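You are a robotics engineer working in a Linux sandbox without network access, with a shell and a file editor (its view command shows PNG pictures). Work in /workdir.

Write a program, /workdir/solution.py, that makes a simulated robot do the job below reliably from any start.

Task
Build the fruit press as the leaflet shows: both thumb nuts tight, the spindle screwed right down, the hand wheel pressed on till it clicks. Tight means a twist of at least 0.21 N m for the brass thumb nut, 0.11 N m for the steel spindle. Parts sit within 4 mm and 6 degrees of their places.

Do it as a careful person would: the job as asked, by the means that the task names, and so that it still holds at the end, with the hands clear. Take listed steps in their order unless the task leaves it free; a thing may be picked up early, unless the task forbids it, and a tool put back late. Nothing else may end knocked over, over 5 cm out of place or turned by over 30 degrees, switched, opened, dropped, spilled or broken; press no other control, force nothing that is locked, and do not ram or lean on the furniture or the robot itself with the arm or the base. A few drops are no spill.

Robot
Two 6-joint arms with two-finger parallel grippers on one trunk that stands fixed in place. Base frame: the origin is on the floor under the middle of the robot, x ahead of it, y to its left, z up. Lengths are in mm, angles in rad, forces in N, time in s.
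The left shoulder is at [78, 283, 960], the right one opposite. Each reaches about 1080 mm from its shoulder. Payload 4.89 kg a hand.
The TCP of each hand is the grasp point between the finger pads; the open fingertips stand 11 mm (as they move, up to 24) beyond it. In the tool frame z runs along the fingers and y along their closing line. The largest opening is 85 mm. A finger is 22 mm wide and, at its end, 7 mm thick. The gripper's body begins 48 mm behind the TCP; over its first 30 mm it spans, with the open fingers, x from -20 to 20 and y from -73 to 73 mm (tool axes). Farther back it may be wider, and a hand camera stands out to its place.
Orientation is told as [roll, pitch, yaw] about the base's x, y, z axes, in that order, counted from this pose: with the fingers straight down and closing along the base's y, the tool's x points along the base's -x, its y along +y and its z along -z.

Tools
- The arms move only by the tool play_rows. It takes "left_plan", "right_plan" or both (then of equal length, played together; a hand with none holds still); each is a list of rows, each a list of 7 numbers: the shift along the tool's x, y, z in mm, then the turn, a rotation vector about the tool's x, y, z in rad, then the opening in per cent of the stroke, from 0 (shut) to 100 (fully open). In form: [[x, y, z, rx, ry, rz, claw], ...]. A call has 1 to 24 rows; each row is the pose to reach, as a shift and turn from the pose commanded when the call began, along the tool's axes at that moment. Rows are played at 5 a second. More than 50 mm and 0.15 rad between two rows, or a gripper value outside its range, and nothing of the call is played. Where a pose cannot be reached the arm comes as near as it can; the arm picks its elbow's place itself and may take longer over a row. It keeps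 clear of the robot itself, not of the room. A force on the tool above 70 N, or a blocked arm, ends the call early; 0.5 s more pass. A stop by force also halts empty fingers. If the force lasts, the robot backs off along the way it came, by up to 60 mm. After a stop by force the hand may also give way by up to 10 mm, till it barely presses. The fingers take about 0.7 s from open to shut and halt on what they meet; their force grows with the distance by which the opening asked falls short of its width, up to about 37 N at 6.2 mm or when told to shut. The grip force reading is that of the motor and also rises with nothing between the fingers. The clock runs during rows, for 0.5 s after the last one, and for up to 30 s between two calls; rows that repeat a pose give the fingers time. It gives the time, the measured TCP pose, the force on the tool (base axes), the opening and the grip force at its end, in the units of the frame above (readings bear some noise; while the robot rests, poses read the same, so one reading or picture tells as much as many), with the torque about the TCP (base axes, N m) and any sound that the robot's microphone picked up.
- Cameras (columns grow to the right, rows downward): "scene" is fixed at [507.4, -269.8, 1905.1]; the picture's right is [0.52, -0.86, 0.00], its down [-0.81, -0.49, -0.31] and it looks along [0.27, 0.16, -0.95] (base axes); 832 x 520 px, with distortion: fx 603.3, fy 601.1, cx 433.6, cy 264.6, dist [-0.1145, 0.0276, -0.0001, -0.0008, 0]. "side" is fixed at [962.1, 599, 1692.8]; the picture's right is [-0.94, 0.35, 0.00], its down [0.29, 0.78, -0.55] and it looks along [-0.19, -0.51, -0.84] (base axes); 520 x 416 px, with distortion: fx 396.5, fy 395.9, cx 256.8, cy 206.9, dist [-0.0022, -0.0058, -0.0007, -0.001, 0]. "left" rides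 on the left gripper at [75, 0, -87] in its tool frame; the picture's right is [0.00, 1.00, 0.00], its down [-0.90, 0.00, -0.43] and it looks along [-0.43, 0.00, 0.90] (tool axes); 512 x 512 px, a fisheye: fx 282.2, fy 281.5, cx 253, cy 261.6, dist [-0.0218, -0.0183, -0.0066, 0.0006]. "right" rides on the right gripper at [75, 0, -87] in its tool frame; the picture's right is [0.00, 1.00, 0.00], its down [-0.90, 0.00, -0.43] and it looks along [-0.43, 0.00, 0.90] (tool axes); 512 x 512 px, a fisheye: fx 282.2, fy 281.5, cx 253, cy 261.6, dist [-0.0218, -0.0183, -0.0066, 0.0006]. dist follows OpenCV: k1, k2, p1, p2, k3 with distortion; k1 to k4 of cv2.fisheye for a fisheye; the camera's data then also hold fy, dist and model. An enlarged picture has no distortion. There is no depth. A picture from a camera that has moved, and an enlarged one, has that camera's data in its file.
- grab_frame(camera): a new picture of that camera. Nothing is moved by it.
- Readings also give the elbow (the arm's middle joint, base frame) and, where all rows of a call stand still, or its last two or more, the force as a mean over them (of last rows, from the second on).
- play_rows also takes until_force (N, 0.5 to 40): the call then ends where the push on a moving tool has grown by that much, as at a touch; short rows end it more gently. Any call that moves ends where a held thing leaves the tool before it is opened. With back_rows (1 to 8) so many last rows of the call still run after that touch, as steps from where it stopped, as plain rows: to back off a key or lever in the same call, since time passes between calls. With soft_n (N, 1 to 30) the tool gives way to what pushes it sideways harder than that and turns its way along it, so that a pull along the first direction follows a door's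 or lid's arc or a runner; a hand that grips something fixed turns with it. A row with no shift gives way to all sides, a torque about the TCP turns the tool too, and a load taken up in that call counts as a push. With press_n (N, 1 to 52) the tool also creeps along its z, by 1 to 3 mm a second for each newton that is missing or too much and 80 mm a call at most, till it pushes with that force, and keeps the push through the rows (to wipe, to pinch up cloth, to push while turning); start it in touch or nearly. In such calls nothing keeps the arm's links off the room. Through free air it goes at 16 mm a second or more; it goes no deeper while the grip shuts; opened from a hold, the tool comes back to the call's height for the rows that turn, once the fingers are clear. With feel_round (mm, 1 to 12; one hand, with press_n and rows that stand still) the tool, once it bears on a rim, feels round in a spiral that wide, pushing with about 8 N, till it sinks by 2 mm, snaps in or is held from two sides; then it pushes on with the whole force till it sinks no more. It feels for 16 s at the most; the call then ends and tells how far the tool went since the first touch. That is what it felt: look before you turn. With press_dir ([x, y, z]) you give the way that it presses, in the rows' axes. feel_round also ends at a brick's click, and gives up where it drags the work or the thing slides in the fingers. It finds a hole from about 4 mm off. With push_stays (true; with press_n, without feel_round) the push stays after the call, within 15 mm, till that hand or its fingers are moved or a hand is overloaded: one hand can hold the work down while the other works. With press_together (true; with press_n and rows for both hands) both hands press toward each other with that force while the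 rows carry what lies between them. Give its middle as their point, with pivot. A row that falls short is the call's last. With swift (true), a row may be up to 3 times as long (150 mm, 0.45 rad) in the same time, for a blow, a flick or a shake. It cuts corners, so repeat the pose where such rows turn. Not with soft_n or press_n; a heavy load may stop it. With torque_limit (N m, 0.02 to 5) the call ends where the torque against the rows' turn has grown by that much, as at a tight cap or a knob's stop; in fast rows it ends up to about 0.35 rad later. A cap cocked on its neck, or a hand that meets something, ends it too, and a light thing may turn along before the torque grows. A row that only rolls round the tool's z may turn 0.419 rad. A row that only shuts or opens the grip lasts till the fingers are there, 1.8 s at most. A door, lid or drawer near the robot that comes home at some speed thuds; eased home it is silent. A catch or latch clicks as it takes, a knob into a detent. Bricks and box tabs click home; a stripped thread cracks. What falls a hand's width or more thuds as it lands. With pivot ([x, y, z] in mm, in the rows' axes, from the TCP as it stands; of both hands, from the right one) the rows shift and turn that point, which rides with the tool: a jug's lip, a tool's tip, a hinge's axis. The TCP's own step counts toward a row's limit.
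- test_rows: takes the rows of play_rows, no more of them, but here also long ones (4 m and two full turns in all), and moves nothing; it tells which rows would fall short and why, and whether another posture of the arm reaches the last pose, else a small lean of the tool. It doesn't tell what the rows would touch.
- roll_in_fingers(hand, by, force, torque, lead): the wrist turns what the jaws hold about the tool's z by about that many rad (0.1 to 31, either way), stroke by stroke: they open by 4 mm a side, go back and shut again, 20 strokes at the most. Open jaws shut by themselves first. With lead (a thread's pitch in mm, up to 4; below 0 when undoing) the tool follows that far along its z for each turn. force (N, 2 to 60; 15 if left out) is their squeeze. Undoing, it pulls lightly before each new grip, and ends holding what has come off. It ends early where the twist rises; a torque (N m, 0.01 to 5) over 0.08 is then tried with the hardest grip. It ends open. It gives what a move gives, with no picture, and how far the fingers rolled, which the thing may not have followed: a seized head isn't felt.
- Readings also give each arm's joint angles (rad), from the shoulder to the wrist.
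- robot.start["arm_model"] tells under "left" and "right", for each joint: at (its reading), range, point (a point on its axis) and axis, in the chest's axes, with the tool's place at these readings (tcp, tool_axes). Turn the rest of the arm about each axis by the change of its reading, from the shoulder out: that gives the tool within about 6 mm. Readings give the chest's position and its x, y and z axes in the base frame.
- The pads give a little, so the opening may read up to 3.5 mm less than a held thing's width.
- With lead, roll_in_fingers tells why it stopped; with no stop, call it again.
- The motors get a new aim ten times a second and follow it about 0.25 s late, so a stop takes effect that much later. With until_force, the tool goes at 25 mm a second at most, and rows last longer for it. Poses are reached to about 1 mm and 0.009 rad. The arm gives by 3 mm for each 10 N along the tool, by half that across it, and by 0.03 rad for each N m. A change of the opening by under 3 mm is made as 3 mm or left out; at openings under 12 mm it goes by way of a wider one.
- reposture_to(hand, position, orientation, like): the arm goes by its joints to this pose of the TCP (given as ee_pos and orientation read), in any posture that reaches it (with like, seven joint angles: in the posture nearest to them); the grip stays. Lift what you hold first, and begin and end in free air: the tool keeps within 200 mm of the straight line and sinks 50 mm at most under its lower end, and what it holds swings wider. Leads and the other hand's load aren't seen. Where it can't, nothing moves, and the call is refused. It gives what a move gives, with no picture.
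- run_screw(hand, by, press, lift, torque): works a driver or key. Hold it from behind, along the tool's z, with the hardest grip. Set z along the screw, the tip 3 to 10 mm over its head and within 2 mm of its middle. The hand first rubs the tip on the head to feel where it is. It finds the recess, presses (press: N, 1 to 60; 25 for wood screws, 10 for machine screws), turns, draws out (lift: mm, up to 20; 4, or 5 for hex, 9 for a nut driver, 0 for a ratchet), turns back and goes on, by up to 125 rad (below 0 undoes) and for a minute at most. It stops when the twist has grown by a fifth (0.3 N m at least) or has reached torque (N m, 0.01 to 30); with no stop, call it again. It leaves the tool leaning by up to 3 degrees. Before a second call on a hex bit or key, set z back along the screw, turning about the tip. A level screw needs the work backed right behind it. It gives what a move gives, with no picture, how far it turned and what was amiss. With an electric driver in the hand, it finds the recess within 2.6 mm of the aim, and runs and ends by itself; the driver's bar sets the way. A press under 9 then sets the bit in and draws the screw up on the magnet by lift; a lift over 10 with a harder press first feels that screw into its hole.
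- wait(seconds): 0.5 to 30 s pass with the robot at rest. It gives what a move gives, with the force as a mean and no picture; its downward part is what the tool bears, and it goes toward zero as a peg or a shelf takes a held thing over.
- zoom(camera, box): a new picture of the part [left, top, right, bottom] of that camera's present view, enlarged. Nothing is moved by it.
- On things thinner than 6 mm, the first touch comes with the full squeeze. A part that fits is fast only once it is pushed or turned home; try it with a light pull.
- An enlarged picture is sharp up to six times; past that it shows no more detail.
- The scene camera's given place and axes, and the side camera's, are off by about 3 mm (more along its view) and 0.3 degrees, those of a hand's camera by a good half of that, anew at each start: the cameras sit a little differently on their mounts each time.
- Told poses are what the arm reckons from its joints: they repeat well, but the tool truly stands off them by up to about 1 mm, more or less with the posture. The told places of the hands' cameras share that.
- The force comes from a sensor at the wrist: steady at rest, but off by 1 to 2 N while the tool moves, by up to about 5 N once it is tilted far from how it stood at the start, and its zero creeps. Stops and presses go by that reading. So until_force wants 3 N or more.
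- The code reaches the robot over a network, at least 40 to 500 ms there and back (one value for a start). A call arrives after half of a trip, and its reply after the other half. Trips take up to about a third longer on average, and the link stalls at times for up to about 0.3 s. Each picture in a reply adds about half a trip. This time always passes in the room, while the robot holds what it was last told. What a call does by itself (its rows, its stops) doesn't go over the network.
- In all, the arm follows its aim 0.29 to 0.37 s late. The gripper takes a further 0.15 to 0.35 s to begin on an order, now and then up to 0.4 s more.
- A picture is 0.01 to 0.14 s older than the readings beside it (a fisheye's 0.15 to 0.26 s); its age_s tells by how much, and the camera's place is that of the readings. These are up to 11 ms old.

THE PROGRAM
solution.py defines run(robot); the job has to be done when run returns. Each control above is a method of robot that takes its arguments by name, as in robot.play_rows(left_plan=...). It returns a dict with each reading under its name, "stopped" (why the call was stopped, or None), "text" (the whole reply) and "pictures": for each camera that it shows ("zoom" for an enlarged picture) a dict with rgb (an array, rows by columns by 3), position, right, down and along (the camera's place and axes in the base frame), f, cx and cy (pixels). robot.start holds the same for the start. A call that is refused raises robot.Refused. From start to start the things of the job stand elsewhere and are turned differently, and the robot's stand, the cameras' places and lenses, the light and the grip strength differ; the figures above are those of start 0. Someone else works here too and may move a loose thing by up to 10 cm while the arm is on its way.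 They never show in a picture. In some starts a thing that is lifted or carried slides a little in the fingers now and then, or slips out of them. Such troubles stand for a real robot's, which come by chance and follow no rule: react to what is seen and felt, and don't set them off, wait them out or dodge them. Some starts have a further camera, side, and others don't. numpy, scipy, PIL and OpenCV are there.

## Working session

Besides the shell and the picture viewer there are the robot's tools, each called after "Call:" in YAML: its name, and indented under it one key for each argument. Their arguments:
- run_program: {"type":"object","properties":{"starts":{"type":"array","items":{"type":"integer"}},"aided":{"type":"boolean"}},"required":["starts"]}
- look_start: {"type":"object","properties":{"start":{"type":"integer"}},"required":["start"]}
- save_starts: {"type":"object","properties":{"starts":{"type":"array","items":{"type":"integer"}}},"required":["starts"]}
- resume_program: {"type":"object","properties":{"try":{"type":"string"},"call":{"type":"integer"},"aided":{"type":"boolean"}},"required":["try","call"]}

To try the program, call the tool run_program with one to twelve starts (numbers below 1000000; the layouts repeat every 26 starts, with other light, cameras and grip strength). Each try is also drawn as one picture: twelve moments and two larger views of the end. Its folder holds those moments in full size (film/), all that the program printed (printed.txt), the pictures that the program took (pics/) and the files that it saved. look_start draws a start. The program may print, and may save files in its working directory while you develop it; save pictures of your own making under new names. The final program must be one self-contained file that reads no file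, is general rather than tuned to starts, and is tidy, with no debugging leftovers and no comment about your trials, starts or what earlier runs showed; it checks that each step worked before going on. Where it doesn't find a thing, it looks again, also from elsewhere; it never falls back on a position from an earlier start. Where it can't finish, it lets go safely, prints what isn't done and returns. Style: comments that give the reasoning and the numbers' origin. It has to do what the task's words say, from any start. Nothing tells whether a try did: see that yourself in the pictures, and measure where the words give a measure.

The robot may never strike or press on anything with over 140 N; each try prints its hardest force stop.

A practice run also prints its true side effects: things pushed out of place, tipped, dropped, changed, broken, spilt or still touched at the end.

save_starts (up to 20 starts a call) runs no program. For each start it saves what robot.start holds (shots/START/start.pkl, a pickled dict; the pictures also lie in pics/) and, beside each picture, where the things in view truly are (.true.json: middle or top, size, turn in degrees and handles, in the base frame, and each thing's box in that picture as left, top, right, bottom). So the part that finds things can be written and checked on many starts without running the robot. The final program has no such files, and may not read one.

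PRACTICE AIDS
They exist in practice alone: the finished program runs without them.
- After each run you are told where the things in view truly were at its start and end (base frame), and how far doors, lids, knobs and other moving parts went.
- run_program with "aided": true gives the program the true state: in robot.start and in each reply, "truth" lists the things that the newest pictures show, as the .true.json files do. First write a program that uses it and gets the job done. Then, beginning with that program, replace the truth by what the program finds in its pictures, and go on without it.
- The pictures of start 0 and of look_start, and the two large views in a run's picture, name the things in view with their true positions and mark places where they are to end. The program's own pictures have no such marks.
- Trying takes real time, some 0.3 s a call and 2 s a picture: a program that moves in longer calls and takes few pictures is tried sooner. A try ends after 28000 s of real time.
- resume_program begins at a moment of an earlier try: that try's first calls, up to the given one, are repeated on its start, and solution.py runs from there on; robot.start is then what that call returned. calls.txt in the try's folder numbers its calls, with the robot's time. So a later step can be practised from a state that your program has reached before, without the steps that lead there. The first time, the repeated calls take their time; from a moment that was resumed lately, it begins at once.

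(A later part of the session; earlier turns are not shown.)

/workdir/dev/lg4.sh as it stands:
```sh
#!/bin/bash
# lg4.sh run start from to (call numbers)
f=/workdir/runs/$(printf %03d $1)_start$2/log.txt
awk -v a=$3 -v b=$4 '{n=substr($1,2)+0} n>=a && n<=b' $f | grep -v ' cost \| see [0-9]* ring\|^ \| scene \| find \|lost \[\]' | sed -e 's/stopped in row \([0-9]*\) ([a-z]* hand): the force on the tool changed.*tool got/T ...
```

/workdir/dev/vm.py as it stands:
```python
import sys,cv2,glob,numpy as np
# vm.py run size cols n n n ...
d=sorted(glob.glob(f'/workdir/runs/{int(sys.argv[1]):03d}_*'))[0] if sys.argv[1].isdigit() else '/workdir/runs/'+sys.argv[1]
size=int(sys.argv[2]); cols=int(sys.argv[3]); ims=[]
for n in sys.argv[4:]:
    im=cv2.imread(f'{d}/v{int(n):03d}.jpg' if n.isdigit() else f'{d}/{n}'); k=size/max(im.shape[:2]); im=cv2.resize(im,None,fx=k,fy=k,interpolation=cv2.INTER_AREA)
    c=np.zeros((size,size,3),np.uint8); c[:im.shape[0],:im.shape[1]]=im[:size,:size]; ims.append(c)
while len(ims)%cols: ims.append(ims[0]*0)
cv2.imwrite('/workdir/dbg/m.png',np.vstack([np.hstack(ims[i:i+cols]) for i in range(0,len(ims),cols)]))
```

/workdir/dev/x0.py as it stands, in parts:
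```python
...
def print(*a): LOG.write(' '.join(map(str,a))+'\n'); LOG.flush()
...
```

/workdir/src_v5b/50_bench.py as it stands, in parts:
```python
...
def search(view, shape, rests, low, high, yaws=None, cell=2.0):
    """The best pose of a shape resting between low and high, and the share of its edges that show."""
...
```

```bash
cd /workdir && python3 dev/vm.py 028_start148 330 4 73 74 96 120 142 143 144 146; dev/lg4.sh 28 162 60 300 | grep -v "lowered None" | sed -n '/INJECT/,$p' | head -60
```

```text
#122 INJECT stave 6
#124 !! stave slipped out of the fingers
#141 see 45 stave 0.78 [906,-54,743,3.7,-104,-142]  TILT107
#141 PLAN stave left 0.79 30
#147 see 46 stave 0.73 [905,-55,743,-72,-2.6,3.5]  TILT107
#150 gripped 0.00 [0.9,-1.3,1.7]
#150 !! fingers shut to 0 mm on the stave
#164 PLAN stave left 0.79 8
#166 see 67 stave 0.83 [761,105,748,0,0,2.1] 
#169 gripped 8.10 [2.4,-0.3,0.9]
#173 see 68 stave 0.86 [802,-89,807,0.1,0.4,2.9] 
#180 see 70 stave 0.82 [804,-89,779,0,-0.1,3.2] 
#180 PLAN stave left 0.26 8
#182 see 71 stave 0.82 [872,164,748,0.1,0,3.9] 
#185 gripped 8.10 [0.3,-0.9,0.7]
#186 INJECT stave 4
#188 !! stave slipped out of the fingers
#206 see 103 stave 0.84 [899,-58,743,-74,1.7,0.5]  TILT106
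#206 PLAN stave left 0.79 30
#212 see 104 stave 0.77 [899,-59,743,-74,1.7,0.6]  TILT106
#215 gripped 0.00 [1.2,-1.4,1.7]
#215 !! fingers shut to 0 mm on the stave
#229 PLAN stave right 0.26 8
#232 see 126 stave 0.92 [759,147,748,0.1,0,2.1] 
#235 gripped 8.10 [1.1,0,0.7]
#239 see 127 stave 0.90 [769,-105,806,0.1,0.2,48] 
#246 see 129 stave 0.94 [770,-105,779,0.1,0.1,48] 
#248 see 130 stave 0.71 [889,-64,744,11,106,139]  TILT105
#248 TROUBLE no hand can get at the stave
#262 see 153 stave 0.82 [871,165,747,0.4,0.5,4.2] 
#262 PLAN stave left 0.26 8
#264 see 154 stave 0.81 [871,165,747,0.2,0.5,4.5] 
#267 gripped 8.10 [1.1,-0.8,0.2]
#272 see 155 stave 0.86 [757,-141,807,-0.3,0,-87] 
#279 see 157 stave 0.80 [756,-141,779,-0.3,0.5,-87] 
#283 see 158 stave -0.33 [735,-60,740,0,0,101] ERR[-35,46,-38]
#285 see 159 stave -0.33 [696,-149,752,38,40,85] ERR[-26,-6,-43]
#288 see 160 stave -0.17 [781,-112,771,4,-110,-137] ERR[-28,23,-45]
#288 !! stave does not lie where it seemed to
```

View /workdir/dbg/m.png

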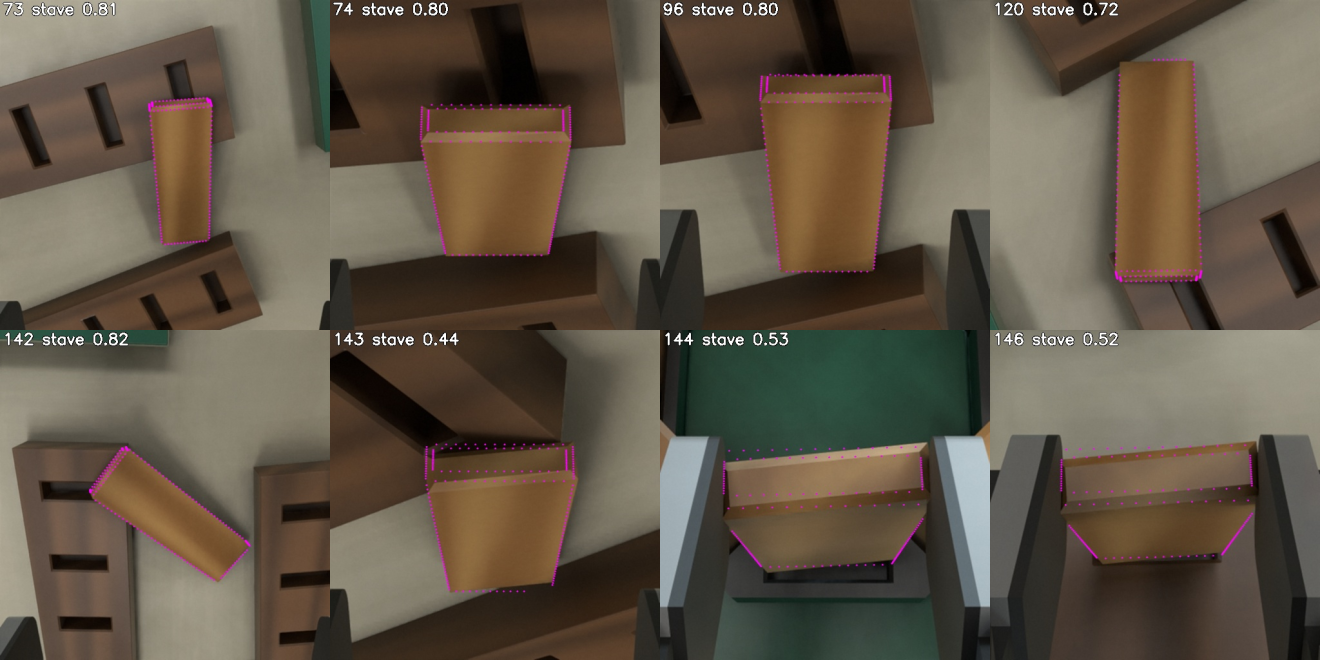

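```bash
cd /workdir && python3 - <<'E'
import glob,re
for f in sorted(glob.glob('runs/02[5-8]*/log.txt')):
    L=open(f).read().split('\n')
    for i,l in enumerate(L):
        if ' PLAN ' in l and ('stave' in l or 'nut' in l or 'plate' in l):
            nxt=L[i+1:i+5]; see=[x for x in nxt if ' see ' in x]; g=[x for x in nxt if 'gripped' in x]
            if see and g:
                m=re.search(r'TILT(\d+)',see[0])
                if m and int(m.group(1))>12:
                    after=[x for x in L[i+3:i+12] if 'TROUBLE' in x or 'PLAN' in x][:1]
                    print(f[5:17],l.split('[')[0][:44],m.group(0),g[0].split()[2],'|',after and after[0][:70])
E
dev/lg4.sh 28 146 380 660 | grep -v "lowered None\|screwed" | sed -n '/INJECT nut/,$p' | head -64
```

```text
025_start58/ #183 PLAN aside stave left -1.05 30  TILT107 30.00 | #199 TROUBLE the left arm has no clear way
027_start131 #247 PLAN aside stave left -1.26 30  TILT90 0.00 | #256 TROUBLE the fingers shut to 0 mm on the stave
027_start131 #271 PLAN aside stave left -1.05 30  TILT90 0.00 | #280 TROUBLE the fingers shut to 0 mm on the stave
027_start131 #295 PLAN aside stave left 1.26 30  TILT90 0.00 | #304 TROUBLE the fingers shut to 0 mm on the stave
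027_start133 #283 PLAN stave left 0.26 30 TILT90 0.00 | #290 TROUBLE the fingers shut to 0 mm on the stave
027_start133 #307 PLAN stave left 0.52 30 TILT90 0.00 | #314 TROUBLE the fingers shut to 0 mm on the stave
027_start133 #349 PLAN stave left 0.79 30 TILT90 0.00 | #356 TROUBLE the fingers shut to 0 mm on the stave
027_start133 #373 PLAN stave left -0.79 30 TILT90 0.00 | #379 TROUBLE the fingers shut to 0 mm on the stave
027_start133 #396 PLAN stave left 0.26 30 TILT90 0.00 | #403 TROUBLE the fingers shut to 0 mm on the stave
027_start133 #420 PLAN stave left 0.52 30 TILT90 0.00 | #427 TROUBLE the fingers shut to 0 mm on the stave
027_start139 #255 PLAN aside stave left -1.26 30  TILT90 0.00 | #260 TROUBLE the fingers shut to 0 mm on the stave
027_start139 #277 PLAN aside stave left -1.26 30  TILT90 0.00 | #282 TROUBLE the fingers shut to 0 mm on the stave
027_start139 #299 PLAN aside stave left -1.26 30  TILT90 0.00 | #304 TROUBLE the fingers shut to 0 mm on the stave
027_start139 #321 PLAN aside stave left -1.26 30  TILT90 0.00 | #326 TROUBLE the fingers shut to 0 mm on the stave
027_start139 #343 PLAN aside stave left -1.26 30  TILT90 0.00 | #348 TROUBLE the fingers shut to 0 mm on the stave
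027_start139 #365 PLAN aside stave left -1.26 30  TILT90 0.00 | #370 TROUBLE the fingers shut to 0 mm on the stave
027_start139 #387 PLAN aside stave left -1.26 30  TILT90 0.00 | #392 TROUBLE the fingers shut to 0 mm on the stave
027_start139 #409 PLAN aside stave left -1.26 30  TILT90 0.00 | #414 TROUBLE the fingers shut to 0 mm on the stave
027_start141 #271 PLAN aside stave left -0.26 30  TILT28 29.90 | #287 TROUBLE the stave sits 8.4 mm off its place
027_start141 #343 PLAN aside stave left 0.52 30  TILT21 29.90 | []
028_start142 #334 PLAN aside nut right -1.05 29  TILT180 28.10 | []
028_start142 #355 PLAN aside nut left -1.05 29  TILT90 28.10 | #371 PLAN nut right 0.00 29
028_start143 #287 PLAN stave left 0.00 8 TILT14 7.90 | []
028_start143 #424 PLAN aside nut right -1.05 29  TILT180 28.80 | #442 PLAN aside nut left -1.05 29 [618.8, -181.2, 740.0, -0.0, -0.0, -
028_start143 #442 PLAN aside nut left -1.05 29  TILT90 28.40 | #458 PLAN nut left 0.00 29
028_start146 #301 PLAN aside plate left -1.57 18  TILT109 17.60 | #321 PLAN aside plate left -1.05 18 [660.8, 139.0, 740.0, 0.0, 0.0, 44
028_start146 #321 PLAN aside plate left -1.05 18  TILT109 17.60 | #337 PLAN plate left -0.26 18
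028_start146 #404 PLAN aside nut left -1.05 29  TILT180 28.20 | []
028_start146 #422 PLAN aside nut right -1.05 29  TILT90 28.20 | #446 PLAN aside nut left -1.05 29 [620.7, 99.2, 740.0, 0.0, 0.0, 29.8]
028_start146 #446 PLAN aside nut left -1.05 29  TILT90 28.20 | #460 PLAN nut right 0.00 29
028_start148 #225 PLAN stave left -0.79 30 TILT110 0.00 | #231 TROUBLE the fingers shut to 0 mm on the stave
028_start148 #246 PLAN stave left -1.05 30 TILT109 0.00 | #251 TROUBLE the fingers shut to 0 mm on the stave
028_start148 #271 PLAN stave left 0.79 30 TILT106 0.00 | #277 TROUBLE the fingers shut to 0 mm on the stave
028_start148 #295 PLAN stave left -0.79 30 TILT104 30.40 | #311 TROUBLE the stave stops 14 mm short of its place
028_start162 #141 PLAN stave left 0.79 30 TILT107 0.00 | #150 TROUBLE the fingers shut to 0 mm on the stave
028_start162 #206 PLAN stave left 0.79 30 TILT106 0.00 | #215 TROUBLE the fingers shut to 0 mm on the stave
028_start163 #351 PLAN aside nut left -1.05 29  TILT180 28.30 | #370 PLAN aside nut right -1.05 29 [617.7, -229.4, 740.0, 0.0, 0.0, -3
028_start163 #370 PLAN aside nut right -1.05 29  TILT90 28.90 | #385 PLAN nut left 0.00 29
028_start164 #75 PLAN stave right -1.05 30 TILT104 29.90 | #96 PLAN stave right 0.26 8
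028_start164 #218 PLAN stave left 1.26 30 TILT90 29.90 | #236 PLAN stave left 0.26 8
#529 INJECT nut 3
#530 !! nut slipped out of the fingers
#543 lost ['pan']
#554 see 172 nut 0.80 [621,-160,740,0,0,0] 
#554 hub 0.02
#554 PLAN nut right 0.00 29
#556 see 173 nut 0.85 [621,-160,740,0,0,15] 
#559 gripped 28.50 [-0.6,1.2,1]
#562 see 174 nut 0.89 [836,-67,971,-0.2,-0.4,9] 
#563 see 175 pan 0.59 [751,-58,740,0,0,174] 
#570 see 176 nut 0.86 [835,-67,926,0,0,9] 
#575 see 177 nut 0.83 [836,-67,923,0,0,9] 
#579 see 178 nut 0.84 [836,-67,923,0,0,9] 
#581 PLAN spindle right 0.00 26
#583 see 179 spindle 0.77 [672,-235,746,0,0,6.6] 
#586 gripped 25.60 [-0.5,0.9,0.4]
#589 see 180 spindle 0.83 [750,-59,949,0.3,0.6,24] 
#590 see 181 bar 0.65 [751,-58,905,0,0,-6] 
#598 see 182 spindle 0.87 [751,-58,893,0,0,24] 
#603 see 183 spindle 0.86 [751,-58,888,0,0,24] 
#607 see 184 spindle 0.84 [751,-58,888,0,0,24] 
#609 PLAN wheel right 0.00 25
#612 see 185 wheel 0.82 [668,-371,740,0,0,0] 
#615 gripped 25.00 [0,1,0.8]
#617 !! right row 6 (right hand): the held thing left the tool
#629 lost ['pan']
#638 PLAN wheel right 0.00 25
#641 see 194 wheel 0.86 [669,-371,740,0,0,0] 
#644 gripped 25.00 [-0.8,0.8,1.2]
#648 see 195 wheel 0.87 [750,-58,980,0.1,1,24] 
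#649 see 196 bar 0.69 [751,-58,905,0,0,-6.3] 
#653 pressed [752,-58,942,0.2,-0.4,23] [-5.4,0.7,34] snap
```

```bash
cd /workdir && grep -h "scene pan" runs/028*/log.txt | awk '{print $4}' | sort | uniq -c | tr '\n' ' '; echo; dev/lg4.sh 28 143 0 300 | grep -v "lowered None" | sed -n '/INJECT/,$p' | grep -B3 -A3 "does not lie" | head -40; grep -h "find stave" runs/028_start143/log.txt | cut -c1-100| head -30; awk '{n=substr($1,2)+0} n>=248 && n<=284' runs/028_start162/log.txt | grep "find stave\|lost\|scene stave" | cut -c1-110
```

```text
      2 0.27       4 0.36       2 0.37      18 0.38       4 0.39       2 0.42       5 0.43       5 0.44       3 0.45       2 0.46       2 0.48       1 0.56       4 0.58       3 0.59      10 0.61       5 0.62       6 0.63       3 0.64       2 0.66       4 0.67       8 0.68       7 0.74       5 0.75       3 0.76       2 0.77       3 0.78       1 0.79       4 0.80       1 0.81       1 0.82       2 0.83       1 0.84       1 0.85       2 0.86 
#163 see 61 stave 0.20 [842,319,748,-4.5,0.1,6.8] ERR[13,4,-4] TILT15
#165 see 62 stave 0.26 [832,324,747,-10,-1.4,7.1] ERR[2,14,-5] TILT15
#168 see 63 stave 0.15 [822,326,762,13,1,-0.1] ERR[-6,-4,9] TILT15
#168 !! stave does not lie where it seemed to
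#179 lost ['stave']
#188 PLAN stave left 0.00 8
#190 see 86 stave 0.80 [757,222,748,0,0,4.4] 
--
#255 see 102 stave 0.19 [750,262,748,-12,-1,4.2] ERR[-80,-46,-4] TILT14
#257 see 103 stave 0.26 [839,323,747,-11,-0.8,6.9] ERR[8,14,-5] TILT14
#260 see 104 stave 0.13 [822,326,762,12,1,0.2] ERR[-7,-4,9] TILT14
#260 !! stave does not lie where it seemed to
#271 lost ['stave']
#282 see 135 stave 0.51 [840,319,753,1.4,-14,6.9]  TILT14
#284 see 136 stave 0.26 [755,264,762,-25,0.6,9.1] ERR[-76,-34,6] TILT14
#94 find stave [849.2, 235.5, 747.9, -0.7, -0.1, 7.1] 0.76 True 1.00
#96 find stave [849.4, 236.4, 748.0, 0.0, -0.0, 5.5] 0.81 True 1.00
#152 find stave [756.9, 308.8, 781.7, -9.3, 82.5, 2.7] 0.37 False 0.58
#161 find stave [824.3, 309.4, 760.3, -7.8, -0.2, 3.8] 0.53 False 1.00
#163 find stave [842.3, 319.3, 748.1, -4.5, 0.1, 6.8] 0.20 True 0.58
#165 find stave [832.7, 324.4, 747.3, -10.8, -1.4, 7.1] 0.26 True 0.78
#168 find stave [822.6, 326.2, 762.1, 13.2, 1.0, -0.1] 0.15 False 0.96
#179 find stave [837.6, 318.5, 748.0, -4.5, -0.7, 6.6] 0.25 True 0.82
#188 find stave [824.2, 309.3, 760.3, -7.9, -0.2, 4.1] 0.54 False 1.00
#255 find stave [750.8, 262.8, 748.3, -12.4, -1.0, 4.2] 0.19 True 0.0
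#257 find stave [839.4, 323.8, 747.4, -11.4, -0.8, 6.9] 0.26 True 0.79
#260 find stave [822.4, 326.0, 762.0, 12.9, 1.0, 0.2] 0.13 False 0.93
#271 find stave [836.8, 318.0, 748.1, -4.4, -0.8, 6.7] 0.28 True 0.87
#280 find stave [843.9, 324.0, 758.8, 1.1, -13.7, 7.4] 0.61 False 1.00
#282 find stave [840.4, 319.7, 753.6, 1.4, -14.1, 6.9] 0.51 False 1.00
#284 find stave [755.1, 264.4, 762.3, -25.7, 0.6, 9.1] 0.26 False 0.11
#287 find stave [824.1, 332.4, 760.9, 11.4, -5.0, 10.5] 0.35 False 1.00
#248 find stave [889.0, -64.1, 744.2, 11.9, 106.3, 139.4] 0.71 False 1.00
#260 scene stave 0.49 [887.4, -63.7, 744.2, 11.9, 106.3, 139.4]
#260 scene stave 0.75 [769.7, -106.2, 779.0, 0.0, 0.0, 48.0]
#260 scene stave -0.17 [881.2, 38.1, 748.0, 0.0, 0.0, 4.3]
#260 scene stave -0.15 [880.4, 80.0, 748.0, 0.0, 0.0, 4.3]
#260 scene stave -0.08 [872.2, 122.5, 748.0, 0.0, 0.0, 4.3]
#260 scene stave -0.25 [769.7, 22.1, 748.0, 0.0, 0.0, 2.4]
#260 scene stave -0.02 [752.9, 68.9, 748.0, 0.0, 0.0, 2.4]
#260 scene stave -0.04 [751.7, 107.8, 748.0, 0.0, 0.0, 2.3]
#260 scene stave -0.15 [753.3, 141.0, 748.0, 0.0, 0.0, 2.6]
#260 find stave [871.3, -71.5, 775.5, -52.8, 58.2, 67.4] 0.59 False 0.94
#260 lost []
#262 find stave [871.3, 165.4, 747.9, 0.4, 0.5, 4.2] 0.82 True 1.00
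#283 find stave [735.9, -60.0, 740.0, 0.0, 0.0, 101.1] -0.33 False 0.00
```

```bash
cd /workdir && dev/lg4.sh 28 149 0 400 | grep -v "lowered None" | sed -n '/INJECT/,$p' | grep -v "gripped 8\|stave 0.[89].*,\(807\|806\|779\|778\|748\)," | head -48
```

```text
#97 INJECT stave 6
#99 !! stave slipped out of the fingers
#113 lost ['stave']
#126 see 42 stave -0.15 [839,-4.8,755,-33,85,33] ERR[70,-54,-13] TILT73
#128 see 43 stave -0.28 [886,53,759,79,49,-128] ERR[50,-59,7] TILT73
#131 see 44 stave -0.23 [837,-4.2,757,-29,83,32] ERR[70,-55,-8] TILT73
#131 !! stave does not lie where it seemed to
#143 lost ['stave']
#152 PLAN stave left 0.26 8
#168 PLAN stave left 0.79 8
#171 see 72 stave 0.72 [748,119,748,0,0,1.6] 
#175 INJECT stave 5
#177 !! stave slipped out of the fingers
#191 lost ['stave']
#200 lost ['stave']
#205 see 109 stave -0.40 [748,119,748,0,0,1.6] ERR[2,-41,0]
#205 see 110 stave -0.40 [790,-54,779,0,0,-1.9] ERR[-34,16,0]
#205 see 111 stave -0.40 [930,86,748,0,0,23] ERR[126,5,28] TILT73
#205 see 112 stave -0.40 [913,124,748,0,0,23] ERR[109,44,28] TILT73
#205 see 113 stave -0.40 [896,163,748,0,0,23] ERR[93,82,28] TILT73
#205 see 114 stave -0.38 [880,201,748,0,0,23] ERR[135,-1,0]
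#205 see 115 stave -0.40 [750,74,748,0,0,1.2] ERR[-54,-7,28] TILT73
#205 see 116 stave -0.14 [749,116,748,0,0,1.1] ERR[3,-44,0]
#205 lost ['stave']
#210 see 117 stave -0.16 [750,125,748,0,0,1.6] ERR[4,-36,0]
#210 see 118 stave -0.4 [790,-54,779,0,0,-1.9] ERR[-34,16,0]
#210 see 119 stave -0.40 [930,86,748,0,0,23] ERR[126,5,28] TILT73
#210 see 120 stave -0.40 [913,124,748,0,0,23] ERR[109,44,28] TILT73
#210 see 121 stave -0.39 [896,163,748,0,0,23] ERR[93,82,28] TILT73
#210 see 122 stave -0.40 [880,201,748,0,0,23] ERR[135,-1,0]
#210 see 123 stave -0.21 [751,76,748,0,0,1.8] ERR[-52,-4,28] TILT73
#210 see 124 stave -0.17 [754,122,748,0,0,1.2] ERR[8,-39,0]
#212 see 125 stave 0.27 [760,118,763,-9.2,-5,0.9] ERR[10,-35,16]
#214 see 126 stave 0.78 [843,105,754,91,34,-129]  TILT73
#214 TROUBLE no hand can get at the stave
#226 PLAN stave left 0.79 8
#228 see 147 stave 0.74 [746,161,748,0,0,1.5] 
#242 PLAN stave left 0.00 8
#244 see 151 stave 0.79 [745,203,748,0,0,1.5] 
#260 see 155 stave 0.69 [682,66,741,88,17,25]  TILT90
#260 TROUBLE no hand can get at the stave
#274 see 178 stave 0.35 [843,108,760,102,14,-93] ERR[1,-1,-7] TILT73
#276 see 179 stave 0.38 [763,52,753,-42,75,12] ERR[-3,-1,-11] TILT73
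#279 see 180 stave 0.35 [877,123,757,106,33,-118] ERR[32,19,-7] TILT73
#279 !! stave does not lie where it seemed to
#292 see 203 stave 0.32 [847,106,755,104,36,-104] ERR[6,-5,-13] TILT73
#294 see 204 stave 0.45 [845,109,772,105,30,-103] ERR[3,0,5] TILT73
#297 see 205 stave 0.37 [848,109,745,97,30,-121] ERR[5,4,-14] TILT73
```

```bash
cd /workdir && ls && wc -l src/* && cat dev/build.py
```

```text
dbg
dev
pics
runs
shots
solution.py
src
src_v1
src_v2
src_v3
src_v4
src_v5a
src_v5b
start0
    87 src/10_base.py
   362 src/20_shapes.py
   324 src/30_vision.py
   223 src/40_arm.py
   314 src/50_bench.py
   197 src/60_plan.py
   306 src/70_hands.py
   418 src/80_job.py
  2231 total
import glob,sys
src=''.join(open(f).read() for f in sorted(glob.glob('/workdir/src/*.py')))
for extra in sys.argv[1:]: src+='\n\n'+open('/workdir/dev/'+extra).read()
open('/workdir/solution.py','w').write(src.rstrip('\n')+'\n')
```

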